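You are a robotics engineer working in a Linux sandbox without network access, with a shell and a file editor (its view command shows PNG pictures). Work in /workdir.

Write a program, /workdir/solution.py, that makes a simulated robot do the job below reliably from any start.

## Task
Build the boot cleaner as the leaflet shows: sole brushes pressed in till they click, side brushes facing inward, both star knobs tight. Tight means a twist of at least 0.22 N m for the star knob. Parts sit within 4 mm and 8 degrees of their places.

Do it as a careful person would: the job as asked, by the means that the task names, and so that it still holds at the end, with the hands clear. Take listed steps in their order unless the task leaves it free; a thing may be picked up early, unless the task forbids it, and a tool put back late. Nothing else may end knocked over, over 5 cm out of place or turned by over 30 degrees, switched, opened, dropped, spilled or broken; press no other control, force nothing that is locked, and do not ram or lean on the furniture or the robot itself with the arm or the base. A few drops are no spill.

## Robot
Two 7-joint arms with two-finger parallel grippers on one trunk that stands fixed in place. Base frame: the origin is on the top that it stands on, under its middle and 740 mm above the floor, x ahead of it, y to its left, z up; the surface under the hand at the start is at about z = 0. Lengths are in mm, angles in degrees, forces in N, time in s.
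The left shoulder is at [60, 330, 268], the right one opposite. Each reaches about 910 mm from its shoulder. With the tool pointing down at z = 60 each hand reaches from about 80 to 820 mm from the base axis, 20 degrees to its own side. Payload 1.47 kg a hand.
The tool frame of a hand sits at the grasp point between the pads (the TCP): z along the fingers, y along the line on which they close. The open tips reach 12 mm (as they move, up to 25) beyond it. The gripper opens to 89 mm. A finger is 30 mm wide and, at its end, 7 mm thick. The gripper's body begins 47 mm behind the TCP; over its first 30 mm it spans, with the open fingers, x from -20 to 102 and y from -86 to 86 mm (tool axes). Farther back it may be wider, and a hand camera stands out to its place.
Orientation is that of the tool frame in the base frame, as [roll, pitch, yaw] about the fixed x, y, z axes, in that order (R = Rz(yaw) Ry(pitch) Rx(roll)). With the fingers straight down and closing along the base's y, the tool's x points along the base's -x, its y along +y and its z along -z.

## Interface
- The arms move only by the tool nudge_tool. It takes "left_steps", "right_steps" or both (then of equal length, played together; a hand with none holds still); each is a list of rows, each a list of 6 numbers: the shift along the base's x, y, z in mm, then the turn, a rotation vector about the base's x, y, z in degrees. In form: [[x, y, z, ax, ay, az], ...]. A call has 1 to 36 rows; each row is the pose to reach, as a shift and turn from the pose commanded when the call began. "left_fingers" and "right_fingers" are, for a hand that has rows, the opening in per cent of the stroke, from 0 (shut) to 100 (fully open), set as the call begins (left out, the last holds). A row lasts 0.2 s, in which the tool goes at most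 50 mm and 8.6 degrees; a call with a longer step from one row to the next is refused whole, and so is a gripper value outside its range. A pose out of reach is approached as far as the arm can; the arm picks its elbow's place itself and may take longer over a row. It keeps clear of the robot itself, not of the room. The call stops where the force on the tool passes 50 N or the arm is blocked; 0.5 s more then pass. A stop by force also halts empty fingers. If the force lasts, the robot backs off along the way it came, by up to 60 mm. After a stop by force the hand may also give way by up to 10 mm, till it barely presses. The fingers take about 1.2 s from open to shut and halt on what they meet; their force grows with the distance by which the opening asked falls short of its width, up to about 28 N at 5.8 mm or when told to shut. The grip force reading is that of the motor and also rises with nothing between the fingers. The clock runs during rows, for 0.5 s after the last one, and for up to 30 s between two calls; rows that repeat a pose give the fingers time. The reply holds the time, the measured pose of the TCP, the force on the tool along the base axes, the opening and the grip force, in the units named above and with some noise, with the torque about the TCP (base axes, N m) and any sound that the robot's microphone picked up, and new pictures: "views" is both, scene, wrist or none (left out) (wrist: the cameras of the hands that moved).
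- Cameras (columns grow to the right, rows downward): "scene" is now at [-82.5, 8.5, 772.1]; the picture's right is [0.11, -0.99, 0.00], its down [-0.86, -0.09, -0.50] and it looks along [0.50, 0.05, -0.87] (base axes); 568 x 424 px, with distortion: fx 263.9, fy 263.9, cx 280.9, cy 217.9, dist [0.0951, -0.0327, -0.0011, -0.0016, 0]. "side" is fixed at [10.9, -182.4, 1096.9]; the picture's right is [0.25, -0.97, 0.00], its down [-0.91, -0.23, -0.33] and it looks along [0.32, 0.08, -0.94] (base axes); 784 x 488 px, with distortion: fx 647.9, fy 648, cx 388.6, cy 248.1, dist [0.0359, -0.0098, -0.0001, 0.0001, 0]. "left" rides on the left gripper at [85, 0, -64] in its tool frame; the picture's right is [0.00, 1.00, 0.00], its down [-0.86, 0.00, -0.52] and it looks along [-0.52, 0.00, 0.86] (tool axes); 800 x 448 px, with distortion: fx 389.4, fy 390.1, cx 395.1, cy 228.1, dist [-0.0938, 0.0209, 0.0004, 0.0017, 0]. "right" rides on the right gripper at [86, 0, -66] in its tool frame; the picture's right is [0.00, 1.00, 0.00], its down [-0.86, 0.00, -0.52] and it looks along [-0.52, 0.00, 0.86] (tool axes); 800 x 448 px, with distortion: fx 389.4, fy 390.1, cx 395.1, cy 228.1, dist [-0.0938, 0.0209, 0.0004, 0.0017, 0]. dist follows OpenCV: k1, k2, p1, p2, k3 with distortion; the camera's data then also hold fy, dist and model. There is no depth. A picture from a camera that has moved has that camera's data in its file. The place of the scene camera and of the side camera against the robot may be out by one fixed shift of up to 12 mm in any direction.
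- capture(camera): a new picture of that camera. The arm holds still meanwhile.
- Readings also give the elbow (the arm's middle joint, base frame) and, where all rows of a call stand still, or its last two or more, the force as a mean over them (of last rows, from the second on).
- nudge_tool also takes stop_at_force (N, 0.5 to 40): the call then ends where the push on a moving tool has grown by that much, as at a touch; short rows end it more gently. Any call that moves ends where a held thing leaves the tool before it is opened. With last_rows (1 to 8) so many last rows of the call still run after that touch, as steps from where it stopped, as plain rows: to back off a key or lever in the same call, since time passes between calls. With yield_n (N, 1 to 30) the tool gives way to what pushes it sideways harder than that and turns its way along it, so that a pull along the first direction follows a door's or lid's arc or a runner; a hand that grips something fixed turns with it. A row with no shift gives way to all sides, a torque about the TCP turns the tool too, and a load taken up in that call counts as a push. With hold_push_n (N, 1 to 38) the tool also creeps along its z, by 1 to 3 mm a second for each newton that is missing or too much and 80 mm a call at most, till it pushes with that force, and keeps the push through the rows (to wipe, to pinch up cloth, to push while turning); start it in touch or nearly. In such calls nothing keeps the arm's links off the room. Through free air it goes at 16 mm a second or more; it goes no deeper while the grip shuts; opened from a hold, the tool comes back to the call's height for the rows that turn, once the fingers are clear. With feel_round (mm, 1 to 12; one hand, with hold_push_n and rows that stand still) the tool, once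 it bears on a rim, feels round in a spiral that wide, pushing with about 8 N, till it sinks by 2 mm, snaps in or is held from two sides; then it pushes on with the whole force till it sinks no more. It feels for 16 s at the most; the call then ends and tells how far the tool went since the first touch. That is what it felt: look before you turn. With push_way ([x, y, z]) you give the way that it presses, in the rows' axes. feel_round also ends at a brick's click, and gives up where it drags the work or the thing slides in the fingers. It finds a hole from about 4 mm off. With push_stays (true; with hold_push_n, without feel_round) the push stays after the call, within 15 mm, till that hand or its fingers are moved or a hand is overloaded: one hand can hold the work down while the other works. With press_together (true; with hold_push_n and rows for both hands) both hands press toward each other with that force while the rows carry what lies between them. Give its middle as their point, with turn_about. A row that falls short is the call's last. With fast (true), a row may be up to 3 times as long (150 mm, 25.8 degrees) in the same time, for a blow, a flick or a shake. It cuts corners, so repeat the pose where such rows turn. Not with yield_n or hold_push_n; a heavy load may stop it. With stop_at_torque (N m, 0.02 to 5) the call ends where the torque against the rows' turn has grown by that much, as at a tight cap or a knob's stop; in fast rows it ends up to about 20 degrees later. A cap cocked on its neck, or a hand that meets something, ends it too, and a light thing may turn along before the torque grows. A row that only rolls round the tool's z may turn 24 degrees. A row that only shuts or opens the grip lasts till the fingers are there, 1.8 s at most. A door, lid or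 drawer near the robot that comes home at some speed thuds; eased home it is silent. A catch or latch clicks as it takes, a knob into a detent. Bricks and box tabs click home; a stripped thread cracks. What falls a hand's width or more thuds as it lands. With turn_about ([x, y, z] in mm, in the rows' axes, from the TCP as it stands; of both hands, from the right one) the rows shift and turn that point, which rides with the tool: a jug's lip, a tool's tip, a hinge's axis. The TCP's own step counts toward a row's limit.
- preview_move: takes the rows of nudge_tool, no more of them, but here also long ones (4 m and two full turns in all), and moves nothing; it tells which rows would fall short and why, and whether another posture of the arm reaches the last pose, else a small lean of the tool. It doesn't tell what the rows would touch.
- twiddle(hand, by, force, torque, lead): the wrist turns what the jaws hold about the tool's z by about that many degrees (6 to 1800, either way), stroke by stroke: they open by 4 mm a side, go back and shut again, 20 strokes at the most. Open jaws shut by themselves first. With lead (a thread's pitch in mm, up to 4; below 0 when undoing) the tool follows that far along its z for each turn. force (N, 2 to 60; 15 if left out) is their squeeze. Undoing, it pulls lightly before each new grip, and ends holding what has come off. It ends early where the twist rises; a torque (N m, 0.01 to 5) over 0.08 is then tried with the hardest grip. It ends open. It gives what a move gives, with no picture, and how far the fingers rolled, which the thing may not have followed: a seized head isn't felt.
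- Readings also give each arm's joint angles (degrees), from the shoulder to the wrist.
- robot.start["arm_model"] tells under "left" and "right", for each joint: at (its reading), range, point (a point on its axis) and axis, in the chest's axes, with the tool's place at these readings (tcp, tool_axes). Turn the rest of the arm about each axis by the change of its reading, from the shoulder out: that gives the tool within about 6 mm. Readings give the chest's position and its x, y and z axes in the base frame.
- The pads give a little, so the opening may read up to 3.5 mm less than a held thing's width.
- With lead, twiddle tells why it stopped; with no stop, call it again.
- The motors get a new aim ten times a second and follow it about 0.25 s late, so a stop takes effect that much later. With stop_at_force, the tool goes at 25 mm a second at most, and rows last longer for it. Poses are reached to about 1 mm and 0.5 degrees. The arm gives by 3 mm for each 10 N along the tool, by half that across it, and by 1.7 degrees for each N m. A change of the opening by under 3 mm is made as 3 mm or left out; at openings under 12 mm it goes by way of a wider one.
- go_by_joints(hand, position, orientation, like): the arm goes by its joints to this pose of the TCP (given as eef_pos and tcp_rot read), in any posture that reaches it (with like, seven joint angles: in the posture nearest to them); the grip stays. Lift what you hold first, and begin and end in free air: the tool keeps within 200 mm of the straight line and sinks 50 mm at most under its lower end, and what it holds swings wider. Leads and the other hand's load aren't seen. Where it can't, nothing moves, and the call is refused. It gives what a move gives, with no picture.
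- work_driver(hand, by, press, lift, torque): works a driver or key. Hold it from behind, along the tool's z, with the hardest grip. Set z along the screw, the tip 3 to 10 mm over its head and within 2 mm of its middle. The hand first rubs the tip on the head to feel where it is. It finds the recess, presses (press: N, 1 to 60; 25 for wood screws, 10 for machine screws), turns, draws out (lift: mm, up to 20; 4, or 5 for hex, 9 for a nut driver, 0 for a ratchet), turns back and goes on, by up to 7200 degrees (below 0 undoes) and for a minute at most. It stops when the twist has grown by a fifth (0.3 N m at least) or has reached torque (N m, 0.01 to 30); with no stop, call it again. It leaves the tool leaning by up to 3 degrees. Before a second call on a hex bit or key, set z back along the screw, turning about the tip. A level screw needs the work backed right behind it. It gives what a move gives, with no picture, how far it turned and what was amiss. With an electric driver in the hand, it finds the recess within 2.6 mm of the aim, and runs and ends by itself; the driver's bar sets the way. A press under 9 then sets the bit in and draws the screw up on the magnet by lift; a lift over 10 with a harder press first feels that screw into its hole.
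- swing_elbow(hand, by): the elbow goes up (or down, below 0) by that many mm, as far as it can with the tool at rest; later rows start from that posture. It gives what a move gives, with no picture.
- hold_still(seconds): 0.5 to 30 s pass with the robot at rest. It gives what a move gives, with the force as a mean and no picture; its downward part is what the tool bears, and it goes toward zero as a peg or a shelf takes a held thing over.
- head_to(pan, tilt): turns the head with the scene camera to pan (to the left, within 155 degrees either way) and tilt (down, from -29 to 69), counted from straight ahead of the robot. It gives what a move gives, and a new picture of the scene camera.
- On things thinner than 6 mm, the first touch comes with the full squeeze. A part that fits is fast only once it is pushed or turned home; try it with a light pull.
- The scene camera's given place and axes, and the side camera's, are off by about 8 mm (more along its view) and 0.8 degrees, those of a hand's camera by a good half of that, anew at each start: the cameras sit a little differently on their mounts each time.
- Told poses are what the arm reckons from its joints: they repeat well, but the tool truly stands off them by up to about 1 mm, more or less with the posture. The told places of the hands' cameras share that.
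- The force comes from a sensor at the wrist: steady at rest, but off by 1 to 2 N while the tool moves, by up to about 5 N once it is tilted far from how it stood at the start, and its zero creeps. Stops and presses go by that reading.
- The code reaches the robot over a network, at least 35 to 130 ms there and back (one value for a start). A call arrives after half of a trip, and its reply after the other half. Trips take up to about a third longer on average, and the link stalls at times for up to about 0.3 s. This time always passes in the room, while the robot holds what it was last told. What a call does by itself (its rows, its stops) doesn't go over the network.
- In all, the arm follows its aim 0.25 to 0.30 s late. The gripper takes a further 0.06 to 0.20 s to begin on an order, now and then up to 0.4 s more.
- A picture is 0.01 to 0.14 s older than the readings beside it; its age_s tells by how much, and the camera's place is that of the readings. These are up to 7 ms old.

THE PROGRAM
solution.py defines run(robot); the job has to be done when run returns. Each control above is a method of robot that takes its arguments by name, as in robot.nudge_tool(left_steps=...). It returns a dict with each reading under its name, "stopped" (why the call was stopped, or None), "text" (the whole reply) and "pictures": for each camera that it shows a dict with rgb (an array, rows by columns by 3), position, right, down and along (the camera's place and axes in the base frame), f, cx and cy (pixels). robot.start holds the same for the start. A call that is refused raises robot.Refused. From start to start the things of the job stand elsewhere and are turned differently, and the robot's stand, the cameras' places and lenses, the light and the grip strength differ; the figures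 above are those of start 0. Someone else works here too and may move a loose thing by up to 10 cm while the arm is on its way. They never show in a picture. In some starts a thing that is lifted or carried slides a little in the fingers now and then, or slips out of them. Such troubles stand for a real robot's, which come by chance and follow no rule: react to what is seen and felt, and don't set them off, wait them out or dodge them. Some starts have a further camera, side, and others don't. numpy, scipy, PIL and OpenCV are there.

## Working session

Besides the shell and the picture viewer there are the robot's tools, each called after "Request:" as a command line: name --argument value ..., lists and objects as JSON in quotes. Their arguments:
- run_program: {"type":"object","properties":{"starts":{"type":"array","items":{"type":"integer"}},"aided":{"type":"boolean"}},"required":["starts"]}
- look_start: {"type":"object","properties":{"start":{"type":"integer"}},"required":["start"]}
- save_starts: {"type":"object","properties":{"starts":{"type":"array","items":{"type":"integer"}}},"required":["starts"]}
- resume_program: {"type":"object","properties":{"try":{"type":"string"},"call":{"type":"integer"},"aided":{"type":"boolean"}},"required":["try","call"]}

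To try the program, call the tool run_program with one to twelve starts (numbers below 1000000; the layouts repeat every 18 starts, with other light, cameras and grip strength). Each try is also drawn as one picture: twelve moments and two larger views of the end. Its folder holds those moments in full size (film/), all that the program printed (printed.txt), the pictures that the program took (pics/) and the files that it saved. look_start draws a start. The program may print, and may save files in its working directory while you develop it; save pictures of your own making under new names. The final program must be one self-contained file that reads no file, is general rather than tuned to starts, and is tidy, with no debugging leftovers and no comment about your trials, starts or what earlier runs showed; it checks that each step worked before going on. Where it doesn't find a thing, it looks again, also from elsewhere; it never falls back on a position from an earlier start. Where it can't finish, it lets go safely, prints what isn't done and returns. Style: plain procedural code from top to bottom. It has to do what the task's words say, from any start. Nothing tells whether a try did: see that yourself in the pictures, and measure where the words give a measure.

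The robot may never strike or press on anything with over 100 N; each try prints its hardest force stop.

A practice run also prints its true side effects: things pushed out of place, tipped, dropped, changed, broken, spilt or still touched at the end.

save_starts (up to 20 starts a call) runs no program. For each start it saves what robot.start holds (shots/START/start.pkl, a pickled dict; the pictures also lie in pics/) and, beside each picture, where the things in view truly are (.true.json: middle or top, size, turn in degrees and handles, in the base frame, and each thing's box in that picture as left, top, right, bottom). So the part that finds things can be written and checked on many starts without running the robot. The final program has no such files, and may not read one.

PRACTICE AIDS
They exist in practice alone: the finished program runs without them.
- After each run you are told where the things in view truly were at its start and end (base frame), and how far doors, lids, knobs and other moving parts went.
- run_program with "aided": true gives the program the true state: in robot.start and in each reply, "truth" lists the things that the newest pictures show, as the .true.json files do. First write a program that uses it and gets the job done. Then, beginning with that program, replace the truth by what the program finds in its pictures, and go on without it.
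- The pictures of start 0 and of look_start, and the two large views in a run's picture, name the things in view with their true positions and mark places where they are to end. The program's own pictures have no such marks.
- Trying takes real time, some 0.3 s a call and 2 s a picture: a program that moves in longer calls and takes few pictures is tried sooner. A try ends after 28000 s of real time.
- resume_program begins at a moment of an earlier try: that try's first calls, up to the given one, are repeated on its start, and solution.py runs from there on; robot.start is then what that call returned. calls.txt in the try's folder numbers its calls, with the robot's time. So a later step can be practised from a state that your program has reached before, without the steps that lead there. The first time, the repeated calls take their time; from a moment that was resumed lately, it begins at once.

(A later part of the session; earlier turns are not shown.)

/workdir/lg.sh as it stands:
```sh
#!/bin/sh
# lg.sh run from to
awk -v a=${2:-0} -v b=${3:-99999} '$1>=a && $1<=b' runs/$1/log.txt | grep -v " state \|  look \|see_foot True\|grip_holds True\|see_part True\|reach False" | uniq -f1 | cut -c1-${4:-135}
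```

```bash
cd /workdir && cat src/g_steps.py dev_tail.py inj_tail.py dbg_tail.py lab2.py
```

```text
# ---------------------------------------------------------------- the steps

# Shifts of the tool at which to try a seat, nearest first. The camera is less sure along the tool's x.
SEARCH = sorted(((1.8 * (column + row % 2 / 2), 1.3 * row) for column in range(-3, 4) for row in range(-2, 3)),
                key=lambda shift: np.hypot(shift[0] / 1.4, shift[1]))[:23]


def set_fingers(w, width):
    move(w, w.hand, w.aim[w.hand], width=width)


def close_on(w, part, grasp, width, leeway=0):
    """Feels its way in along the fingers and grips. Tells whether the part is held.

    With no leeway, the fingers must get all the way in, and the part must be as wide as it should.
    """
    hand, tool = w.hand, part.frame @ grasp.tool
    if not in_reach(w, hand, tool):
        return False
    there = move(w, hand, tool, step=5, stop_at_force=5)
    if not there and apart(w.aim[hand], tool)[0] < leeway:
        there = move(w, hand, w.aim[hand] @ pose(z=-1 - tips_gain(width, grasp.width)))
    if there:
        set_fingers(w, 0)
        if opening(w, hand) > 4 and abs(opening(w, hand) - grasp.width) < 3.5 + 2 * leeway:
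            if see_between(w, part, grasp) > 0.35 or leeway:
                return True
        set_fingers(w, width)
    move(w, hand, tool @ BACK, step=20)
    return False


def take(w, plan):
    """Looks at a part from above and grips it. Tells whether the hand now holds it."""
    part, grasp, expected = plan.part, plan.grasp, plan.part.frame
    upright = part.exact and tilt_of(expected) < 1
    use(w, plan.hand)
    w.failed.append(((plan.hand, plan.swivel), expected @ grasp.tool))
    if not travel(w, w.hand, expected @ grasp.tool @ BACK, plan.swivel, plan.width):
        return False
    if upright:
        if not see_part(w, part):
            raise Lost(part, "isn't where it was")
        if part.kind == "mud bar" and expected[2, 3] > 3:
            w.fixed["rest"].frame = at_height(part.frame, 0)
        if part.kind == "star knob":
            grasp.tool = pose(yaw=yaw_of(expected) - yaw_of(part.frame)) @ grasp.tool
        if np.any(apart(expected @ grasp.tool, part.frame @ grasp.tool) > [12, 8]):
            w.failed.pop()
            return False
    if close_on(w, part, grasp, plan.width, 0 if upright else 8):
        w.held, w.swivel = part, plan.swivel
        w.failed.pop()
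    elif not upright:
        raise Lost(part, "couldn't be gripped as it lies")
    return w.held is part


def let_go(w, width, back):
    """Opens the fingers and draws them back along their length."""
    w.held = None
    set_fingers(w, min(width, FULL_OPENING))
    move(w, w.hand, w.aim[w.hand] @ pose(z=-back), step=20)


def put_down(w):
    """Sets the held part down on a free spot of the table."""
    part = w.held
    spots = itertools.islice(spots_for(w), 25)
    frame = next((spot for spot in spots if haul(w, raised(spot @ inv(part.grip), 25))), None)
    if frame is None:
        raise Trouble(f"the {part.kind} can't be brought to a free spot")
    move(w, w.hand, raised(frame @ inv(part.grip), -8), step=3, stop_at_force=5)
    let_go(w, part.width + 16, HOVER)
    part.frame, part.exact, part.place = at_height(level(frame), 0), True, None
    if tilt_of(frame) > 20:
        raise Lost(part, "has yet to be turned up")


def hand_over(w):
    """Passes the held part to the other hand, which takes it a quarter turn nearer to its top. Tells whether it did."""
    part, giver, taker = w.held, w.hand, other_hand(w.hand)
    grasp = grasp_on(part.kind, part.side - 90 * np.sign(part.side), 180 * (part.grip[0, 0] > 0),
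                     max(PARTS[part.kind].offset, 25))
    if not any(haul(w, frame @ inv(part.grip)) for frame in itertools.islice(meetings_for(w, grasp), 12)):
        return False
    tool, width, release = part.frame @ grasp.tool, min(grasp.width + 30, FULL_OPENING), part.width + 20
    w.hand, w.held = taker, None
    passed = travel(w, taker, tool @ BACK, width=width) and close_on(w, part, grasp, width, 3)
    w.hand = giver
    if passed:
        let_go(w, release, HOVER)
    else:
        w.failed.append(((taker, 0), tool))
    w.held, w.swivel = part, 0
    use(w, taker if passed else giver)
    return passed


def underside(w):
    """The height of the held part over the foot's underside."""
    return (tool_pose(w, w.hand) @ w.held.grip)[2, 3]


def takes_thread(w):
    """Turns the held knob a little under a light push. Tells whether it then holds against a light pull."""
    grip = w.held.grip
    move(w, w.hand, w.aim[w.hand] @ grip @ pose(yaw=-45) @ inv(grip), hold_push_n=4)
    return not move(w, w.hand, raised(tool_pose(w, w.hand), 4), step=1, stop_at_force=3.5)


def lower_into(w, place):
    """Lowers the held part into its place on the foot, by sight and touch. Tells whether it went in."""
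    part, data = w.held, PARTS[w.held.kind]

    def tool_at(height, shift):
        return w.foot.frame @ at_height(place, height) @ inv(part.grip) @ pose(*shift)

    for number, shift in enumerate(SEARCH):
        move(w, w.hand, tool_at(min(data.entry + 4, underside(w)), shift), step=6)
        for height, step, force in ((data.entry - 6, 1.5, 4), (data.bottom + 10, 5, 16), (data.bottom - 4, 1.5, 7)):
            if height < underside(w) and not move(w, w.hand, tool_at(height, shift), step=step, stop_at_force=force):
                break
        if underside(w) < data.bottom + data.leeway and (part.kind != "star knob" or takes_thread(w)):
            return True
        move(w, w.hand, raised(w.aim[w.hand], 5), step=5)
        if number % 2 == 0 and not grip_holds(look(w), part.marks):
            break
    return False


def press_home(w, place):
    """Presses on a sole brush's bristles with the shut fingers. Tells whether it clicked."""
    turn = 180 * (abs(wrap(yaw_of(w.aim[w.hand]) - yaw_of(w.foot.frame @ place))) > 90)
    for along, force in ((0, 26), (0, 38), (35, 38), (-35, 38)):
        if w.clicked:
            break
        touch = w.foot.frame @ place @ pose(along, 0, 38 + tip_length(0), turn) @ FLIP
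        move(w, w.hand, raised(touch, 14), step=8, width=0)
        move(w, w.hand, raised(touch, -8), step=3, stop_at_force=4)
        take_reply(w, w.hand, w.robot.nudge_tool(**{w.hand + "_steps": [[0] * 6] * 8}, hold_push_n=force))
        move(w, w.hand, raised(w.aim[w.hand], 30), step=10)
    return w.clicked


def tighten(w):
    """Screws the held knob down its rod till the twist rises. Tells whether it is tight and down on the cover."""
    grip, w.held = w.held.grip, None
    for _ in range(7):
        take_reply(w, w.hand, w.robot.twiddle(hand=w.hand, by=1800, lead=1.25, torque=0.4))
        tight = "torque" in (w.reply["stopped"] or "") and (tool_pose(w, w.hand) @ grip)[2, 3] < KNOB_DOWN + 4
        if tight or opening(w, w.hand) < 20:
            break
    return tight


def make_fast(w, place):
    """Lets go of the part in its seat, presses or screws it home, and checks it."""
    part, release = w.held, PARTS[w.held.kind].release
    if part.kind == "star knob":
        done, place = tighten(w), at_height(place, KNOB_DOWN)
        let_go(w, release, 50)
    else:
        let_go(w, release, 50)
        done = press_home(w, place) if part.kind == "sole brush" else see_seated(w, part, place)
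    if not done:
        raise Lost(part, "isn't fast in its seat")
    w.loose = [other for other in w.loose if other is not part]
    w.built.append((part.kind, place))
    w.failed.clear()


def build_in(w):
    """Carries the held part to a free seat and fits it there. If it doesn't go in, it stays in the hand."""
    part, above = w.held, max(PARTS[w.held.kind].entry, 45) + 18
    for _ in range(3):
        places = seats_for(w, w.hand, part, part.grip, w.swivel)
        place = next((at for at in places if haul(w, w.foot.frame @ at_height(at, above) @ inv(part.grip))), None)
        if place is None or not grip_holds(view := look(w), part.marks):
            return
        if see_foot(w, view) or not find_foot_again(w):
            w.clicked = False
            if lower_into(w, place):
                make_fast(w, place)
            return


def fetch(w, kind):
    """Takes a part of the kind, those that lie on the foot first, and builds it in if the grip allows."""
    parts = [part for part in w.loose if part.kind == kind]
    in_way = [part for part in parts if room(carry(part.frame, filling(part.solids)), [w.foot] + seated(w)) < 8]
    plan = choose_grasp(w, in_way or parts)
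    if plan is None:
        raise Trouble(f"no hand can take a {kind}")
    if not take(w, plan):
        return
    if kind == "star knob" and plan.part.place is not None:
        return make_fast(w, plan.part.place)
    while plan.part.exact and plan.part.side and not plan.swivel and hand_over(w):
        plan.direct = kind == "mud bar" and not plan.part.side
    if plan.direct:
        build_in(w)


def recover(w, kind):
    """Finds a missing part. One that needs no fastening and has slid into its seat counts as built in."""
    part = search(w, kind, w.last_seen)
    if part.place is not None and kind not in ("sole brush", "star knob"):
        w.built.append((kind, part.place))
    else:
        w.loose.append(part)


def note_loss(w, part):
    """Keeps a part that still hangs in the fingers in hand; strikes any other off the known parts."""
    if w.held:
        w.held = None
        set_fingers(w, 0)
        if opening(w, w.hand) > 4:
            w.held, part.width, part.grip = part, opening(w, w.hand), pose(z=8) @ part.grip
            return
    w.loose = [other for other in w.loose if other is not part]
    w.last_seen = part.frame


def build(w, kind):
    """Builds in all parts of a kind, whatever becomes of them on the way."""
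    for _ in range(20 + 10 * len(PARTS[kind].seats)):
        if not free_seats(w, kind):
            return
        try:
            if w.held:
                put_down(w)
            elif sum(part.kind == kind for part in w.loose) < len(free_seats(w, kind)):
                recover(w, kind)
            else:
                fetch(w, kind)
        except Lost as lost:
            print(f"The {kind} {lost.args[1]}.")
            note_loss(w, lost.args[0])
    raise Trouble(f"a {kind} won't go into its place")


def leave_off(w):
    """Sets down what is still held, straight down if need be, and takes both hands away."""
    with suppress(Trouble, w.robot.Refused):
        if w.held:
            put_down(w)
    with suppress(Trouble, w.robot.Refused):
        if w.held:
            move(w, w.hand, at_height(w.aim[w.hand], 20), step=4, stop_at_force=5)
            let_go(w, w.held.width + 16, HOVER)
    w.held = None
    for hand in (w.hand, other_hand(w.hand)):
        with suppress(w.robot.Refused):
            park(w, hand)


def new_world(robot):
    """What the program knows: the hands, the foot, the loose parts, those built in and the fixed things."""
    w = SimpleNamespace(robot=robot, reply=robot.start, hand="left", swivel=0, held=None, clicked=False, foot=None,
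                        loose=[], built=[], fixed={}, failed=[], last_seen=None, stretch=(-300, 300), calibrated=set(),
                        mount={hand: np.eye(4) for hand in HANDS})
    w.aim = {hand: tool_pose(w, hand) for hand in HANDS}
    w.trunk = [thing("head's post", pose())] + [thing("arm's base", pose(*shoulder(w, hand))) for hand in HANDS]
    return w


def run(robot):
    w = new_world(robot)
    try:
        survey(w)
        for kind in PARTS:
            build(w, kind)
    except (Trouble, robot.Refused) as trouble:
        print(f"Stopped, since {trouble}.")
    leave_off(w)
    missing = [f"{len(free_seats(w, kind))} {kind}" for kind in PARTS if free_seats(w, kind)]
    print(f"Not built in: {', '.join(missing)}." if missing else "The boot cleaner is built.")


# ======== development only
import pickle as _pk, time as _tm, traceback as _tb, inspect as _insp
_S = SimpleNamespace(w=None, log=open('log.txt', 'w'), shots=[], t0=_tm.time(), share=0, states=[])
def _log(*a):
    _S.log.write('%6.1f ' % (_S.w.reply['clock'] if _S.w else 0) + ' '.join(str(x) for x in a) + '\n'); _S.log.flush()
def _f(v, n=1): return '[' + ' '.join('%.*f' % (n, x) for x in np.ravel(v)) + ']'
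def _d(a, b): return _f(difference(np.eye(4), inv(a) @ b), 1)
def _wrap(name, after=None, before=None):
    inner = globals()[name]
    def outer(*a, **k):
        if a and isinstance(a[0], SimpleNamespace) and hasattr(a[0], 'robot'): _S.w = a[0]
        b = before(*a, **k) if before else None
        try: r = inner(*a, **k)
        except Exception as e:
            if not getattr(e, 'logged', 0): _log(name, 'RAISED', type(e).__name__, e.args[-1] if e.args else ''); e.logged = 1
            raise
        if after: after(r, b, *a, **k)
        return r
    globals()[name] = outer
def _state(w):
    return _pk.dumps({k: v for k, v in vars(w).items() if k not in ('robot', 'reply', 'trunk')})
def _after_look(v, b, w):
    p = dict(v.picture); p['rgb'] = cv2.imencode('.png', p['rgb'])[1]
    tag = [f.name for f in _tb.extract_stack() if f.name not in ('outer', '_after_look', '<listcomp>')][-1]
    _S.shots.append(dict(hand=v.hand, tag=tag, pic=p, reply={k: x for k, x in w.reply.items() if k not in ('pictures', 'text')},
        mount=dict(w.mount), foot=w.foot and w.foot.frame, built=list(w.built), held=w.held and (w.held.kind, w.held.grip), loose=[(p.kind, p.frame) for p in w.loose], fixed={k: t.frame for k, t in w.fixed.items()}))
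    note = ''
    if w.held and 'truth' in w.reply and w.held.grip is not None:
        F = v.tool @ w.held.grip; top = max(s.high[2] for s in w.held.solids)
        c = carry(F, [0, 13 * (w.held.kind == 'side brush'), top / 2]); zs = carry(F, np.vstack([corners(s) for s in w.held.solids]))[:, 2]
        ts = [t for t in w.reply['truth'] if t['name'] == w.held.kind]
        if ts:
            t = min(ts, key=lambda t: np.linalg.norm(np.subtract(t['centre'], c)))
            note = 'TRUE-held ' + _f(F[:3, :3].T @ (t['centre'] - c)) + ' z ' + _f(np.subtract(t['foot_top_z'], [zs.min(), zs.max()]))
    if tag not in ('look_from', 'see_between', 'close_on') or w.built and tag == 'look_from': _log('  look', len(_S.shots) - 1, tag, note)
_wrap('look', _after_look)
def _before_reply(w, hand, reply, aim=None):
    heard = reply['text'][reply['text'].index('heard'):][:60].replace('\n', ' ') if 'heard' in reply['text'] else ''
    r, p, y = reply[hand + '_tcp_rot']; m = pose(*reply[hand + '_eef_pos'], y, p, r)
    e = difference(aim, m) if aim is not None else np.zeros(6)
    if reply['stopped'] or heard or aim is None or np.linalg.norm(e[:3]) > 2.5:
        st = (reply['stopped'] or ''); st = 'F' if 'force on the tool changed' in st else st[st.find(':') + 1:][:50]
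        _log('    reply', hand[0], _f(m[:3, 3]), 'err', _f(e[:3], 0), 'F', _f(reply[hand + '_wrist_force'], 0), 'o', reply[hand + '_opening'], st, heard[:14], 'u %.1f' % (m @ w.held.grip)[2, 3] if w.held and hand == w.hand else '')
_wrap('take_reply', before=_before_reply)
_wrap('take', before=lambda w, p: _log('PLAN', p.part.kind, _f(p.part.frame[:3, 3], 0), 'tilt %.0f' % tilt_of(p.part.frame), p.hand, p.swivel, 'w', p.width, 'side', p.grasp.side, 'direct' if p.direct else 'via'))
_wrap('put_down', before=lambda w: _log('PUT DOWN'), after=lambda r, b, w: _log(' put down at', _f(tool_pose(w, w.hand)[:3, 3], 0)))
_wrap('hand_over', lambda r, b, w: _log('HANDED', r))
_wrap('travel', lambda r, b, w, h, g, *a, **k: r or _log('  travel', r, h, _f(g[:3, 3], 0)))
_wrap('haul', lambda r, b, w, g: _log('  haul', r, _f(g[:3, 3], 0)))
_wrap('swing', lambda r, b, *a: r or _log('  swing refused'))
_wrap('in_reach', lambda r, b, w, h, *g: r or _log('  reach', r, h, _f(g[-1][:3, 3], 0), len(g)))
_wrap('close_on', lambda r, b, w, p, g, *a: _log(' close_on', r, _d(inv(g.tool), p.grip) if r else '', '%.2f' % _S.share))
_wrap('fit', lambda r, b, *a, **k: setattr(_S, 'share', r[1]))
_wrap('best_fit', lambda r, b, *a, **k: (setattr(_S, 'share', r[1]), setattr(_S, 'frame', r[0])))
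_wrap('see_part', lambda r, b, w, p: _log('  see_part', r, _d(b, p.frame), '%.2f' % _S.share), lambda w, p: p.frame)
def _gh(r, b, v, marks):
    o = find_edges(v.colour, marks.pixels, marks.normals, 6)[0]; a = abs(marks.normals[:, 1]) > 0.7; c = marks.clarity > 0.4
    _log('  grip_holds', r, *['%d:%.1f' % (len(g), np.median(abs(g)) if len(g) else 0) for g in (o[a & c], o[~a & c])])
_wrap('grip_holds', _gh)
_wrap('see_foot', lambda r, b, w, v: _log('  see_foot', r, _d(b, w.foot.frame), '%.2f' % _S.share), lambda w, v: w.foot.frame)
_wrap('see_seated', lambda r, b, w, p, pl: _log('  see_seated', r, _d(w.foot.frame @ pl, _S.frame), '%.2f' % _S.share))
_wrap('identify', lambda r, b, w, v, k, *a: _log('  identify', k, len(v), r and (_f([*r.frame[:3, 3], yaw_of(r.frame), tilt_of(r.frame)], 0), r.exact, r.place is not None)))
_wrap('takes_thread', lambda r, b, w: _log('  takes_thread', r))
_wrap('find_foot_again', lambda r, b, w: _log('  FOOT AGAIN', r, '%.2f' % _S.share))
_wrap('lower_into', lambda r, b, w, p: _log(' lower_into', r, '%.1f' % underside(w), _f(p[:2, 3], 0)))
_wrap('press_home', lambda r, b, *a: _log(' press_home', r))
_wrap('tighten', lambda r, b, *a: _log(' tighten', r))
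_wrap('calibrate', lambda r, b, w, h, v: _log('calib', h, _d(np.eye(4), w.mount[h]), _f([*w.foot.frame[:2, 3], yaw_of(w.foot.frame)]), '%.2f' % _S.share))
_wrap('list_parts', lambda r, b, w, v: _log('parts', r, *[p.kind[:4] + _f([*p.frame[:2, 3], yaw_of(p.frame)], 0) for p in w.loose]))
def _mark(w, *a): _S.states.append((w.reply['clock'], _state(w))); _log('state', len(_S.states) - 1)
_wrap('fetch', before=_mark); _wrap('search', before=_mark)
def _truth(r, b, w, v, k, *a):
    seen = {tuple(t['centre']): t for s in _S.shots[-len(v):] for t in s['reply'].get('truth', []) if t['name'] == k} if v else {}
    if r:
        P = carry(r.frame, np.vstack([corners(q) for q in r.solids])); m = (P.min(0) + P.max(0)) / 2
        t = min(seen.values(), key=lambda t: np.linalg.norm(t['centre'][:2] - m[:2]), default=None)
        _log('    TRUTH mine', _f(m, 0), 'true', t and (t['centre'], t['yaw'], t['tilt']))
    else: _log('    TRUTH', [(t['centre'], t['tilt']) for t in seen.values()])
_wrap('identify', _truth)
_run = run
def run(robot):
    try: _run(robot)
    finally:
        st = {k: v for k, v in robot.start.items() if k not in ('pictures', 'truth', 'text')}
        _pk.dump(dict(start=st, shots=_S.shots, truth=[], states=_S.states), open('data.pkl', 'wb'))
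        print('pictures', len(_S.shots), 'real s', round(_tm.time() - _S.t0), 'cpu', round(_tm.process_time()))

# ======== development only: own drops, to exercise the recovery
_P = {'sole brush': 0.25, 'mud bar': 0.5, 'side brush': 0.4, 'rain cover': 0.4, 'star knob': 0.6}
_build_in = build_in
def build_in(w):
    if not hasattr(_S, 'rng'): _S.rng, _S.drops = np.random.default_rng(int(abs(w.foot.frame[:2, 3] @ [1000, 77]))), {}
    part = w.held
    if _S.drops.get(part.kind, 0) < 2 and _S.rng.random() < _P[part.kind]:
        for place in seats_for(w, w.hand, part, part.grip, w.swivel):
            goal = w.foot.frame @ at_height(place, max(PARTS[part.kind].entry, 45) + 18) @ inv(part.grip)
            for path in ways_to(w, goal)[:1]:
                if in_reach(w, w.hand, *path, goal):
                    _S.drops[part.kind] = _S.drops.get(part.kind, 0) + 1
                    n = int(len(path) * _S.rng.uniform(0.45, 1.0)) + 1
                    move(w, w.hand, *path[:n], step=36)
                    tip = raised(w.aim[w.hand], 15) @ pose(pitch=_S.rng.uniform(-12, 12), roll=_S.rng.uniform(-15, 15))
                    move(w, w.hand, tip)
                    _log('INJECTED DROP', part.kind, _f(part.frame[:3, 3], 0))
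                    w.held = None; move(w, w.hand, raised(tip, 5), width=part.width + 25); move(w, w.hand, raised(tip, 40))
                    w.held = part
                    raise Lost(part, 'was dropped on purpose')
    _build_in(w)

import pickle
def resume_world(robot,name,state):
    d=pickle.load(open('/workdir/runs/%s/data.pkl'%name,'rb'))
    robot.start.setdefault('arm_model',d['start']['arm_model'])
    w=new_world(robot); vars(w).update(pickle.loads(d['states'][state][1]))
    w.reply=robot.hold_still(seconds=0.5); w.aim={h:tool_pose(w,h) for h in HANDS}
    return w,d
def run(robot):
    w,d=resume_world(robot,'022_start33',2)
    w.hand='left'; w.swivel=168; T=w.aim['left']; print(joints(w,'left'),T[:3,3],yaw_of(T))
    part=[p for p in w.loose if p.kind=='sole brush'][0]; part.grip=inv(T)@part.frame; part.width=42; w.held=part
    def pv(name,*goals):
        rows=rows_of(T,poses_along(T,goals,30)); rows=rows[::-(len(rows)//36+1)][::-1]
        t=robot.preview_move(left_steps=rows)['text']; print(name,len(rows),t[:500] if 'fall short' in t else 'ok')
    for place in seats_for(w,'left',part,part.grip,168):
        g=w.foot.frame@at_height(place,63)@inv(part.grip); P=ways_to(w,g)[0]
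        print([ (*t[:3,3].round(),round(yaw_of(t))) for t in P[::4]])
        pv('seat',*P,g)
    U=raised(T,30)
    pv('up',U); pv('up100',raised(T,100)); pv('out',U,pose(100,60)@U); pv('fwd',U,pose(150,0)@U); pv('in',U,pose(150,-150)@U); pv('in2',U,pose(150,-300)@U)
from lab import *
def replay(n):
    d=load(n)
    w=SimpleNamespace(robot=SimpleNamespace(start=d['start']),reply=None,aim={},mount=d['shots'][-1]['mount'],foot=None,calibrated=set(HANDS),trunk=[thing("head's post",pose())]+[thing("arm's base",pose(60,330*s)) for s in (-1,1)])
    w.shots=d['shots']
    return w
def shot(w,i):
    s=w.shots[i]; w.reply=s['reply']; w.hand=s['hand']
    w.foot=thing('foot',s['foot']) if s['foot'] is not None else None; w.built=s['built']; w.loose=[thing(k,f) for k,f in s['loose']]; w.fixed={k:thing(k,f) for k,f in s['fixed'].items()}
    w.held=None
    if s['held']:
        w.held=thing(s['held'][0],None); w.held.grip=s['held'][1]
    v=make_view(w,s['hand'],s['pic']); v.tag=s['tag']; v.truth=[(KIND[t['name']],true_frame(t)) for t in s['reply'].get('truth',[])]
    return v
```

```bash
cd /workdir && ls runs/024_start43 && cat runs/024_start43/printed.txt | head -50 && ./lg.sh 024_start43 | grep -v "reply" | tail -90
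```

```text
calls.txt
data.pkl
film
film.png
log.txt
pics
printed.txt
solution.py
The sole brush was dropped on purpose.
The sole brush has yet to be turned up.
The sole brush slipped in the fingers.
The sole brush was dropped on purpose.
The sole brush slipped in the fingers.
The sole brush slipped in the fingers.
The sole brush slipped in the fingers.
The mud bar was dropped on purpose.
The mud bar has yet to be turned up.
The mud bar was dropped on purpose.
The mud bar has yet to be turned up.
The rain cover was dropped on purpose.
The rain cover slipped in the fingers.
The rain cover was dropped on purpose.
The rain cover couldn't be gripped as it lies.
The rain cover couldn't be gripped as it lies.
The rain cover couldn't be gripped as it lies.
The rain cover couldn't be gripped as it lies.
Stopped, since no hand can take a rain cover.
Not built in: 1 rain cover, 2 star knob.
pictures 146 real s 2427 cpu 328
 729.9 fetch RAISED Lost was dropped on purpose
 748.9   identify mud bar 4 ('[329 -111 54 -60 92]', False, False)
 748.9     TRUTH mine [309 -123 53] true ([309.0, -123.0, 53.0], 120.0, 91)
 748.9 PLAN mud bar [329 -111 54] tilt 92 right 0 w 69.0 side -90 via
 775.6  close_on True [2.0 0.1 0.0 0.0 0.0 0.0] 0.75
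 775.6 PUT DOWN
 782.8   haul True [226 78 49]
 788.5 put_down RAISED Lost has yet to be turned up
 804.4   identify mud bar 4 ('[248 103 3 6 90]', True, False)
 804.4     TRUTH mine [251 81 3] true ([251.0, 80.0, 3.0], -174.0, 90)
 804.4 PLAN mud bar [248 103 3] tilt 90 right 0 w 69.0 side -90 via
 824.4  close_on True [0.7 -0.2 0.0 0.0 0.0 0.0] 0.85
 832.6   haul True [484 -8 137]
 845.6  close_on True [-3.0 0.0 0.4 0.0 0.0 0.0] 0.80
 851.8 HANDED True
 860.4   haul True [282 -150 109]
 860.4   grip_holds False 10:5.5 31:0.7
 860.4 PUT DOWN
 867.6   haul True [197 78 71]
 873.2  put down at [197 79 157]
 873.2 PLAN mud bar [210 103 0] tilt 0 left 0 w 30 side 0 direct
 884.9  close_on True [-0.1 0.0 0.2 0.0 0.0 0.0] 0.77
 889.4   haul True [282 -148 109]
 897.1  lower_into True 11.9 [-88 0]
 899.3   see_seated True [0.5 0.3 -0.2 0.0 0.0 0.0] 0.98
 899.3 PLAN side brush [404 126 0] tilt 0 left 0 w 54 side 0 direct
 911.8  close_on True [-1.0 0.0 -0.0 0.0 0.0 0.0] 0.79
 916.5   haul True [369 -14 224]
 929.6  lower_into True 12.2 [0 108]
 932.0   see_seated True [-1.3 -0.4 0.2 0.0 0.0 -0.5] 0.92
 932.0 PLAN side brush [362 -537 0] tilt 0 right 0 w 54 side 0 direct
 947.6  close_on True [0.1 0.0 0.1 0.0 0.0 0.0] 0.92
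 953.4   haul True [368 -231 224]
 963.6  lower_into True 12.1 [0 -108]
 966.0   see_seated True [0.8 0.1 0.1 0.0 0.0 -0.0] 0.93
 966.0 PLAN rain cover [139 -494 0] tilt 0 right -168 w 62 side 0 direct
 974.7  close_on False  0.96
 974.7 PLAN rain cover [139 -495 0] tilt 0 right 168 w 62 side 0 direct
 993.7  close_on True [0.8 -0.0 0.3 0.0 0.0 0.0] 0.72
 998.7 INJECTED DROP rain cover [333 -409 40]
1000.9 fetch RAISED Lost was dropped on purpose
1019.1   identify rain cover 4 ('[337 -411 0 144 0]', True, False)
1019.1     TRUTH mine [337 -411 7] true ([337.0, -410.0, 8.0], -126.0, 0)
1019.1 PLAN rain cover [337 -411 0] tilt 0 right 0 w 62 side 0 direct
1040.3  close_on True [0.1 -0.0 0.3 0.0 0.0 0.0] 0.75
1045.1   haul True [368 -231 141]
1050.7  lower_into True 85.2 [0 -108]
1053.1   see_seated True [0.1 0.6 -0.5 0.0 0.0 0.1] 0.89
1053.1 PLAN rain cover [102 -60 0] tilt 0 right 0 w 62 side 0 direct
1057.5   travel False right [102 -60 137]
1057.5 PLAN rain cover [102 -60 0] tilt 0 left 0 w 62 side 0 direct
1064.2   travel False left [102 -60 137]
1064.2 PLAN rain cover [102 -60 0] tilt 0 left 0 w 62 side 0 direct
1067.4   travel False left [102 -60 137]
1067.4 PLAN rain cover [102 -60 0] tilt 0 left 0 w 62 side 0 via
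1081.3  close_on True [-0.5 0.0 -0.4 0.0 0.0 0.0] 0.86
1081.3 PUT DOWN
1087.4   haul True [158 -105 52]
1093.2  put down at [158 -105 137]
1093.2 PLAN rain cover [170 -57 0] tilt 0 left 0 w 62 side 0 direct
1104.5  close_on True [0.1 -0.0 -0.2 0.0 0.0 0.0] 0.85
1121.8   identify rain cover 4 ('[227 87 0 119 0]', True, False)
1121.8     TRUTH mine [227 87 8] true ([227.0, 87.0, 8.0], 29.0, 0)
1121.8 PLAN rain cover [227 87 0] tilt 0 right 0 w 62 side 0 direct
1147.4  close_on True [-0.1 0.0 -0.0 0.0 0.0 0.0] 0.68
1153.0 INJECTED DROP rain cover [374 19 140]
1155.2 fetch RAISED Lost was dropped on purpose
1168.7   identify rain cover 4 ('[382 37 15 1 180]', True, False)
1168.7     TRUTH mine [382 37 8] true None
1168.7 PLAN rain cover [382 37 15] tilt 180 right 0 w 44.0 side 180 via
1198.4  close_on False  0.31
1198.4 take RAISED Lost couldn't be gripped as it lies
1211.4   identify rain cover 4 ('[382 37 15 1 180]', True, False)
1211.4     TRUTH mine [382 37 8] true None
1211.4 PLAN rain cover [382 37 15] tilt 180 left 0 w 44.0 side 180 via
1242.4  close_on False  0.42
1242.4 take RAISED Lost couldn't be gripped as it lies
1256.5   identify rain cover 4 ('[382 36 15 1 180]', True, False)
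1256.5     TRUTH mine [382 36 8] true None
1256.5 PLAN rain cover [382 36 15] tilt 180 left 0 w 44.0 side 180 via
1287.0  close_on False  0.18
1287.0 take RAISED Lost couldn't be gripped as it lies
1298.6   identify rain cover 4 ('[382 36 15 1 180]', True, False)
1298.6     TRUTH mine [382 36 8] true None
1298.6 PLAN rain cover [382 36 15] tilt 180 right 0 w 44.0 side 180 via
1332.9  close_on False  0.17
1332.9 take RAISED Lost couldn't be gripped as it lies
1349.3   identify rain cover 4 ('[382 37 15 1 180]', True, False)
1349.3     TRUTH mine [382 37 8] true None
1349.3 fetch RAISED Trouble no hand can take a rain cover
```

```bash
cd /workdir && cat runs/024_start41/printed.txt | head -40 && ./lg.sh 024_start41 0 99999 170 | tail -50
```

```text
The mud bar was dropped on purpose.
The mud bar was dropped on purpose.
The side brush was dropped on purpose.
The side brush was dropped on purpose.
The rain cover was dropped on purpose.
The rain cover was dropped on purpose.
The star knob isn't fast in its seat.
Stopped, since a star knob isn't to be found.
Not built in: 2 star knob.
pictures 154 real s 3578 cpu 858
1019.3     reply r [340.3 -107.6 112.1] err [-0 -0 4] F [0 1 -1] o 37.9 F  u 85.1
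1021.5  lower_into True 85.1 [0 -108]
1024.5   see_seated True [-0.5 -1.3 -0.3 0.0 0.0 0.1] 0.91
1024.5 PLAN rain cover [346 -171 0] tilt 0 left 0 w 62 side 0 via
1035.1   swing refused
1040.7   travel False left [239 -191 128]
1040.7 PLAN rain cover [346 -171 0] tilt 0 left 0 w 62 side 0 via
1050.4   swing refused
1050.4   travel False left [239 -191 128]
1050.4 PLAN rain cover [346 -171 0] tilt 0 right -168 w 62 side 0 via
1080.9  close_on True [-0.2 0.0 -0.6 -0.0 -0.0 -0.0] 0.88
1080.9 PUT DOWN
1087.9   haul True [291 -226 55]
1087.9     reply r [291.7 -225.8 30.0] err [1 1 8] F [-1 0 1] o 37.9 F  u 0.2
1091.8     reply r [289.8 -225.8 33.1] err [45 -11 -96] F [-0 -0 0] o 54.5   
1092.6  put down at [290 -226 33]
1092.6 PLAN rain cover [350 -240 0] tilt 0 right 0 w 62 side 0 direct
1107.8  close_on True [-0.5 0.0 -0.2 0.0 0.0 0.0] 0.71
1114.0   haul True [334 110 142]
1117.5     reply r [334.0 110.5 111.7] err [1 1 4] F [-1 -0 5] o 37.9   u 84.9
1119.5  lower_into True 84.9 [0 108]
1119.5     reply r [334.0 110.5 111.6] err [1 1 4] F [0 0 0] o 56.4   
1122.4   see_seated True [0.5 0.4 -0.6 0.0 0.0 0.2] 0.93
1122.4 PLAN star knob [169 -103 0] tilt 0 right 0 w 59.5 side 0 direct
1135.4  close_on True [-0.5 -0.8 -0.6 0.0 0.0 0.0] 0.66
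1141.3   haul True [340 -105 159]
1142.8     reply r [339.3 -105.9 138.9] err [-0 -1 4] F [0 0 0] o 35.5 F  u 107.0
1146.5     reply r [339.6 -106.3 138.8] err [0 0 -4] F [-1 0 0] o 35.5 F  u 106.9
1148.1   takes_thread True
1148.1  lower_into True 106.9 [0 -108]
1148.1     reply r [339.5 -106.1 136.0] err [0 0 0] F [0 0 -0] o 52.1   
1214.6     reply r [339.0 -107.4 136.4] err [0 0 0] F [-0 0 -0] o 52.1   
1280.2     reply r [339.4 -106.2 137.5] err [0 0 0] F [1 0 0] o 52.3 the twist at the wrist rose to the torque asked fo  
1306.1     reply r [339.3 -105.0 138.1] err [0 0 0] F [0 0 -0] o 52.3 the twist at the wrist rose to the torque asked fo  
1319.0     reply r [339.8 -105.4 138.8] err [0 0 0] F [0 0 0] o 53.3 the twist at the wrist rose to the torque asked fo  
1332.3     reply r [340.0 -105.1 139.2] err [0 0 0] F [0 0 -0] o 52.1 the twist at the wrist rose to the torque asked fo  
1344.9     reply r [340.3 -104.5 139.5] err [0 0 0] F [1 0 -0] o 52.1 the twist at the wrist rose to the torque asked fo  
1357.8  tighten False
1360.7 fetch RAISED Lost isn't fast in its seat
1372.8   identify star knob 4 None
1372.8     TRUTH [([326.0, 370.0, 12.0], 0), ([338.0, -107.0, 112.0], 0)]
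1439.6   identify star knob 10 ('[338 -107 135 33 174]', False, False)
1439.6     TRUTH mine [339 -106 123] true ([338.0, -107.0, 112.0], -84.0, 0)
1486.4   identify star knob 4 None
1486.4     TRUTH [([326.0, 370.0, 12.0], 0), ([338.0, -107.0, 112.0], 0)]
1552.9   identify star knob 10 ('[333 -112 108 29 28]', False, False)
1552.9     TRUTH mine [339 -105 120] true ([338.0, -107.0, 112.0], -84.0, 0)
1599.6   identify star knob 4 None
1599.6     TRUTH [([326.0, 370.0, 12.0], 0), ([338.0, -107.0, 112.0], 0)]
1599.6 search RAISED Trouble a star knob isn't to be found
```

```bash
cd /workdir && ./lg.sh 024_start43 1150 1300 170; for d in runs/0{18,19,20,21,22,24}*; do [ -f $d/log.txt ] && awk '/takes_thread True/{f=1; printf "%s: ", FILENAME} f&&/reply/{printf "%s ", $6} / tighten /{if(f)print $NF; f=0}' $d/log.txt; done
```

```text
1153.0 INJECTED DROP rain cover [374 19 140]
1153.0     reply r [377.7 14.6 170.6] err [-0 0 0] F [-1 -0 0] o 63.2  heard: thud 
1155.2 fetch RAISED Lost was dropped on purpose
1168.7   identify rain cover 4 ('[382 37 15 1 180]', True, False)
1168.7     TRUTH mine [382 37 8] true None
1168.7 PLAN rain cover [382 37 15] tilt 180 right 0 w 44.0 side 180 via
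1191.2     reply r [445.9 38.6 40.4] err [4 1 9] F [-2 -1 2] o 44.4 F  
1198.4  close_on False  0.31
1198.4 take RAISED Lost couldn't be gripped as it lies
1211.4   identify rain cover 4 ('[382 37 15 1 180]', True, False)
1211.4     TRUTH mine [382 37 8] true None
1211.4 PLAN rain cover [382 37 15] tilt 180 left 0 w 44.0 side 180 via
1234.7     reply l [445.8 39.3 39.7] err [4 1 8] F [-0 1 1] o 44.0 F  
1242.4  close_on False  0.42
1242.4 take RAISED Lost couldn't be gripped as it lies
1256.5   identify rain cover 4 ('[382 36 15 1 180]', True, False)
1256.5     TRUTH mine [382 36 8] true None
1256.5 PLAN rain cover [382 36 15] tilt 180 left 0 w 44.0 side 180 via
1280.0     reply l [445.7 37.0 39.8] err [3 -1 8] F [-0 1 2] o 44.0 F  
1287.0  close_on False  0.18
1287.0 take RAISED Lost couldn't be gripped as it lies
1298.6   identify rain cover 4 ('[382 36 15 1 180]', True, False)
1298.6     TRUTH mine [382 36 8] true None
1298.6 PLAN rain cover [382 36 15] tilt 180 right 0 w 44.0 side 180 via
runs/022_start37/log.txt: 135.3] 133.1] 132.6] True
runs/022_start37/log.txt: 137.3] 135.2] 133.7] True
runs/024_start39/log.txt: 135.4] 131.1] 130.4] True
runs/024_start39/log.txt: 135.0] 131.9] 131.3] True
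runs/024_start41/log.txt: 136.0] 136.4] 137.5] 138.1] 138.8] 139.2] 139.5] False
```

View /workdir/runs/024_start43/film.png

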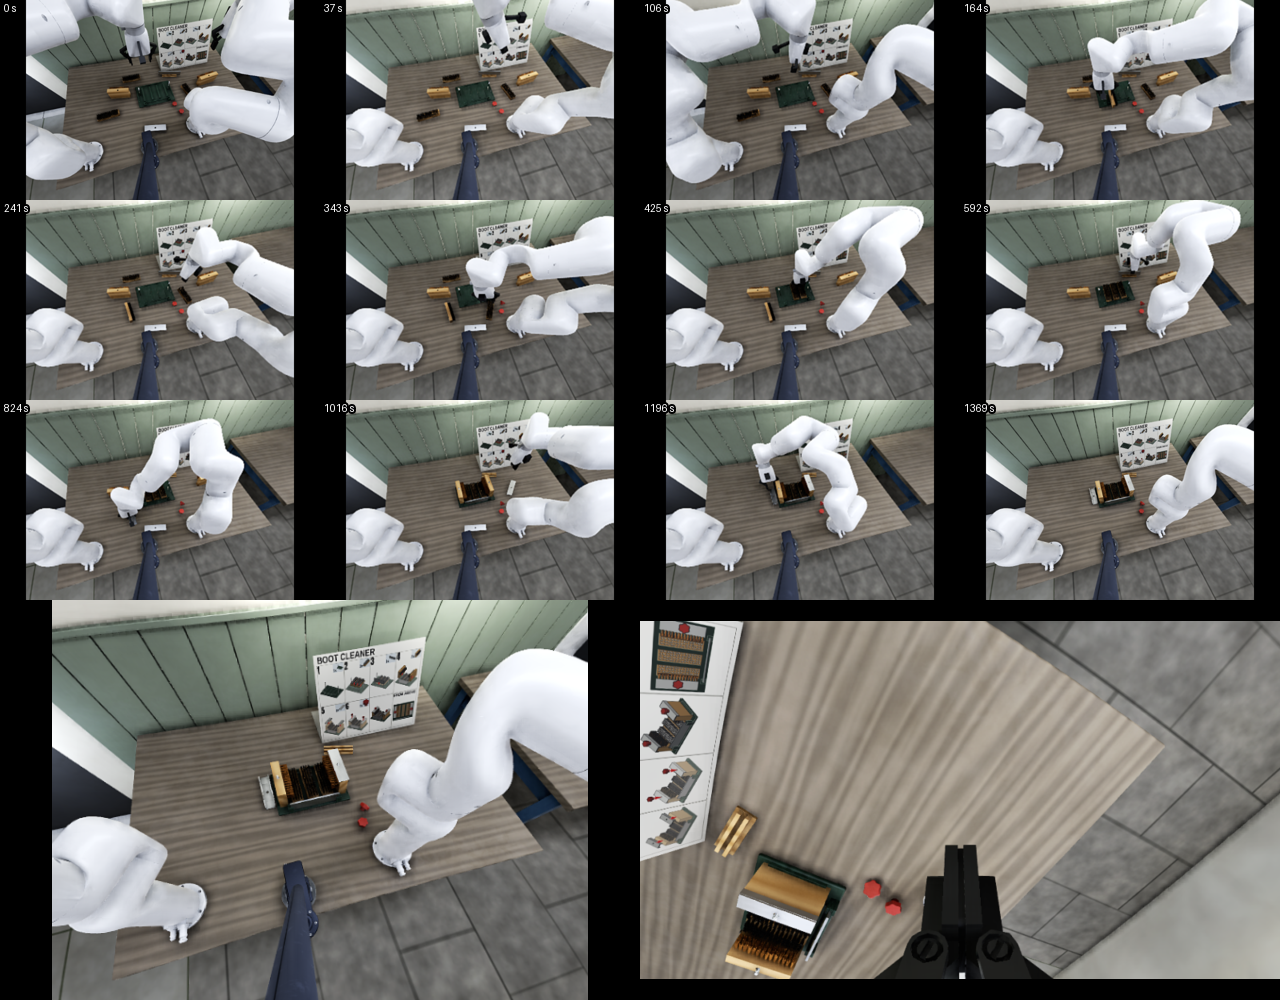

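```bash
cd /workdir && for d in runs/0{14,15,16,17,18,19,20,21,22,24}*; do [ -f $d/log.txt ] && awk -v n=$(basename $d) '/PLAN/{k=$3" "$4} /slipped in the fingers|left the tool/&&!/reply/{f=1; t=$1} /reply/{last=$4" "$5" "$6" "$NF} /INJECTED/{f=0} f&&/TRUTH|identify/{ if ($0 ~ /TRUTH/) {print n, t, k, "at", last, $0; f=0} }' $d/log.txt; done | cut -c1-190; grep -h "left the tool\|has left" runs/02*/log.txt | head -30 | cut -c1-150
```

```text
 159.4     reply l [444.8 277.6 162.9] err [-18 -100 97] F [0 -0 0] o 0.0  the held thing left the tool; the commanded pose   u 122.4
 459.7     reply l [590.0 155.1 81.4] err [101 -77 -2] F [0 0 -0] o 33.1  the held thing left the tool; the commanded pose   u 59.3
1093.3     reply r [362.8 -100.3 150.7] err [-26 -266 0] F [0 0 -1] o 0.0  the held thing left the tool; the commanded pose   u 124.2
 854.4     reply l [291.5 -65.1 106.0] err [-0 -0 1] F [0 -0 0] o 0.0  the held thing left the tool; the commanded pose   
 346.3     reply l [437.4 157.5 136.1] err [-171 -196 79] F [-0 0 -1] o 20.1  the held thing left the tool; the commanded pose   u 103.6
 927.1     reply r [301.1 -146.0 109.7] err [-28 -24 -0] F [-1 1 1] o 0.0  the held thing left the tool; the commanded pose   u 106.6
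 227.0     reply r [292.6 -317.6 70.4] err [-108 -195 -24] F [0 -0 -1] o 0.0  the held thing left the tool; the commanded pose   u 38.9
 446.5     reply r [285.5 8.0 106.8] err [-151 92 -38] F [0 0 -0] o 11.6  the held thing left the tool; the commanded pose   u 83.1
1104.5     reply l [264.4 89.2 102.7] err [-105 104 -48] F [1 0 -0] o 12.4  the held thing left the tool; the commanded pose   u 75.9
```

```bash
cd /workdir && for s in 33 36 38 40 42; do echo == $s; cat runs/024_start$s/printed.txt | uniq -c | head -30; grep -A1 "INJECTED\|identify" runs/024_start$s/log.txt | grep "INJECTED\|TRUTH" | cut -c1-150 | head -24; done
```

```text
== 33
      1 The sole brush was dropped on purpose.
      1 The mud bar was dropped on purpose.
      1 The mud bar has yet to be turned up.
      1 The mud bar was dropped on purpose.
     12 The mud bar couldn't be gripped as it lies.
      1 Stopped, since a mud bar won't go into its place.
      1 Not built in: 1 mud bar, 2 side brush, 2 rain cover, 2 star knob.
      1 pictures 100 real s 1841 cpu 310
 174.0 INJECTED DROP sole brush [393 141 95]
 192.4     TRUTH mine [435 150 36] true ([439.0, 149.0, 37.0], 109.0, 15)
 359.5 INJECTED DROP mud bar [337 41 137]
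 374.6     TRUTH mine [351 30 53] true ([353.0, 27.0, 53.0], -97.0, 90)
 435.5     TRUTH mine [309 -140 3] true ([309.0, -140.0, 3.0], 177.0, 90)
 487.6 INJECTED DROP mud bar [271 -12 78]
 502.9     TRUTH mine [232 16 3] true ([234.0, 13.0, 3.0], -83.0, 90)
 550.6     TRUTH mine [248 15 2] true ([247.0, 14.0, 3.0], -85.0, 90)
 594.8     TRUTH mine [248 15 4] true ([247.0, 14.0, 3.0], -85.0, 90)
 642.7     TRUTH mine [252 16 3] true ([252.0, 16.0, 3.0], -85.0, 90)
 685.5     TRUTH mine [252 16 2] true ([252.0, 16.0, 3.0], -85.0, 90)
 731.6     TRUTH mine [251 18 6] true ([252.0, 16.0, 3.0], -85.0, 90)
 782.0     TRUTH mine [258 17 7] true ([257.0, 17.0, 3.0], -85.0, 90)
 827.7     TRUTH mine [256 20 6] true ([257.0, 17.0, 3.0], -85.0, 90)
 868.2     TRUTH mine [256 20 6] true ([257.0, 17.0, 3.0], -85.0, 90)
 909.4     TRUTH mine [256 20 5] true ([257.0, 17.0, 3.0], -85.0, 90)
 953.0     TRUTH mine [258 18 2] true ([257.0, 17.0, 3.0], -85.0, 90)
 995.5     TRUTH mine [258 17 6] true ([257.0, 17.0, 3.0], -85.0, 90)
== 36
      1 The sole brush was dropped on purpose.
      1 The side brush was dropped on purpose.
      1 The side brush slipped in the fingers.
      1 The side brush has yet to be turned up.
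      1 The rain cover slipped in the fingers.
      1 The rain cover was dropped on purpose.
      1 Stopped, since a rain cover isn't to be found.
      1 Not built in: 1 rain cover, 2 star knob.
      1 pictures 172 real s 2624 cpu 268
 156.0 INJECTED DROP sole brush [399 137 134]
 171.8     TRUTH mine [430 144 38] true ([430.0, 143.0, 38.0], -64.0, 0)
 413.2 INJECTED DROP side brush [518 106 82]
 426.6     TRUTH mine [575 69 43] true ([578.0, 62.0, 35.0], -72.0, 61)
 477.8     TRUTH mine [577 68 42] true ([580.0, 62.0, 34.0], -64.0, 63)
 529.4     TRUTH mine [465 236 28] true ([466.0, 235.0, 28.0], -97.0, 90)
1109.3     TRUTH mine [360 -140 7] true ([360.0, -139.0, 8.0], -83.0, 0)
1137.0 INJECTED DROP rain cover [411 96 139]
1160.3     TRUTH [([415.0, 83.0, 48.0], 103), ([372.0, -48.0, 93.0], 0)]
1206.6     TRUTH mine [414 82 46] true ([415.0, 83.0, 48.0], 86.0, 103)
1249.3     TRUTH [([415.0, 83.0, 48.0], 103), ([372.0, -48.0, 93.0], 0)]
1288.7     TRUTH mine [414 82 48] true ([415.0, 83.0, 48.0], 86.0, 103)
1335.3     TRUTH [([415.0, 83.0, 48.0], 103), ([372.0, -48.0, 93.0], 0)]
== 38
      2 The sole brush was dropped on purpose.
      1 The sole brush couldn't be gripped as it lies.
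      1 Stopped, since a sole brush isn't to be found.
      1 Not built in: 1 sole brush, 1 mud bar, 2 side brush, 2 rain cover, 2 star knob.
      1 pictures 110 real s 1661 cpu 348
 157.5 INJECTED DROP sole brush [333 159 74]
 175.8     TRUTH mine [302 221 18] true ([302.0, 221.0, 19.0], 110.0, 180)
 367.9 INJECTED DROP sole brush [300 -3 83]
 383.9     TRUTH [([379.0, -20.0, 31.0], 0), ([289.0, 8.0, 56.0], 33), ([377.0, -76.0, 31.0], 0)]
 435.4     TRUTH mine [264 -255 18] true ([377.0, -76.0, 31.0], -93.0, 0)
 480.6     TRUTH [([379.0, -20.0, 31.0], 0), ([289.0, 8.0, 56.0], 33), ([377.0, -76.0, 31.0], 0)]
 520.4     TRUTH mine [119 142 18] true ([289.0, 8.0, 56.0], -93.0, 33)
 581.9     TRUTH mine [115 143 18] true ([289.0, 8.0, 56.0], -93.0, 33)
 642.8     TRUTH [([379.0, -20.0, 31.0], 0), ([289.0, 8.0, 56.0], 33), ([377.0, -76.0, 31.0], 0)]
 696.4     TRUTH mine [265 -255 18] true ([377.0, -76.0, 31.0], -93.0, 0)
 740.8     TRUTH [([379.0, -20.0, 31.0], 0), ([289.0, 8.0, 56.0], 33), ([377.0, -76.0, 31.0], 0)]
 783.4     TRUTH mine [118 139 18] true ([289.0, 8.0, 56.0], -93.0, 33)
 847.3     TRUTH [([379.0, -20.0, 31.0], 0), ([289.0, 8.0, 56.0], 33), ([377.0, -76.0, 31.0], 0)]
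== 40
      1 The sole brush was dropped on purpose.
      1 The sole brush slipped in the fingers.
      2 The rain cover was dropped on purpose.
      1 The rain cover has yet to be turned up.
      1 The rain cover slipped in the fingers.
      2 The star knob was dropped on purpose.
      1 Stopped, since a star knob isn't to be found.
      1 Not built in: 2 star knob.
      1 pictures 146 real s 3146 cpu 882
 201.7 INJECTED DROP sole brush [311 125 87]
 218.3     TRUTH mine [220 77 18] true ([222.0, 78.0, 24.0], -143.0, 158)
 365.6     TRUTH mine [375 166 33] true ([376.0, 166.0, 32.0], -90.0, 0)
 653.5 INJECTED DROP rain cover [329 -72 67]
 676.2     TRUTH mine [324 -68 8] true ([325.0, -68.0, 8.0], 89.0, 0)
 797.6 INJECTED DROP rain cover [392 161 139]
 814.7     TRUTH mine [404 105 57] true ([405.0, 105.0, 58.0], -113.0, 180)
 873.0     TRUTH mine [530 299 8] true None
 941.4     TRUTH mine [245 -97 8] true ([246.0, -98.0, 8.0], 149.0, 0)
1070.8 INJECTED DROP star knob [386 241 140]
1086.9     TRUTH mine [375 312 18] true ([377.0, 313.0, 18.0], -10.0, 94)
1142.1 INJECTED DROP star knob [333 -9 139]
1158.7     TRUTH [([330.0, -9.0, 112.0], 0), ([377.0, 313.0, 18.0], 94)]
1223.5     TRUTH mine [329 -9 113] true ([330.0, -9.0, 112.0], 131.0, 0)
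1264.8     TRUTH [([330.0, -9.0, 112.0], 0), ([377.0, 313.0, 18.0], 94)]
1304.5     TRUTH mine [329 -9 113] true ([330.0, -9.0, 112.0], 131.0, 0)
1347.7     TRUTH [([330.0, -9.0, 112.0], 0), ([377.0, 313.0, 18.0], 94)]
== 42
      1 The sole brush was dropped on purpose.
      1 Stopped, since a sole brush isn't to be found.
      1 Not built in: 2 sole brush, 1 mud bar, 2 side brush, 2 rain cover, 2 star knob.
      1 pictures 70 real s 1058 cpu 232
 268.8 INJECTED DROP sole brush [297 149 81]
 286.6     TRUTH [([373.0, 100.0, 31.0], 0), ([546.0, 120.0, 27.0], 29), ([266.0, 151.0, 55.0], 20)]
 340.9     TRUTH mine [142 47 18] true ([266.0, 151.0, 55.0], 45.0, 20)
 385.9     TRUTH [([373.0, 100.0, 31.0], 0), ([546.0, 120.0, 27.0], 29), ([266.0, 151.0, 55.0], 20)]
 431.1     TRUTH mine [136 46 18] true ([266.0, 151.0, 55.0], 45.0, 20)
 478.7     TRUTH [([373.0, 100.0, 31.0], 0), ([546.0, 120.0, 27.0], 29), ([266.0, 151.0, 55.0], 20)]
```

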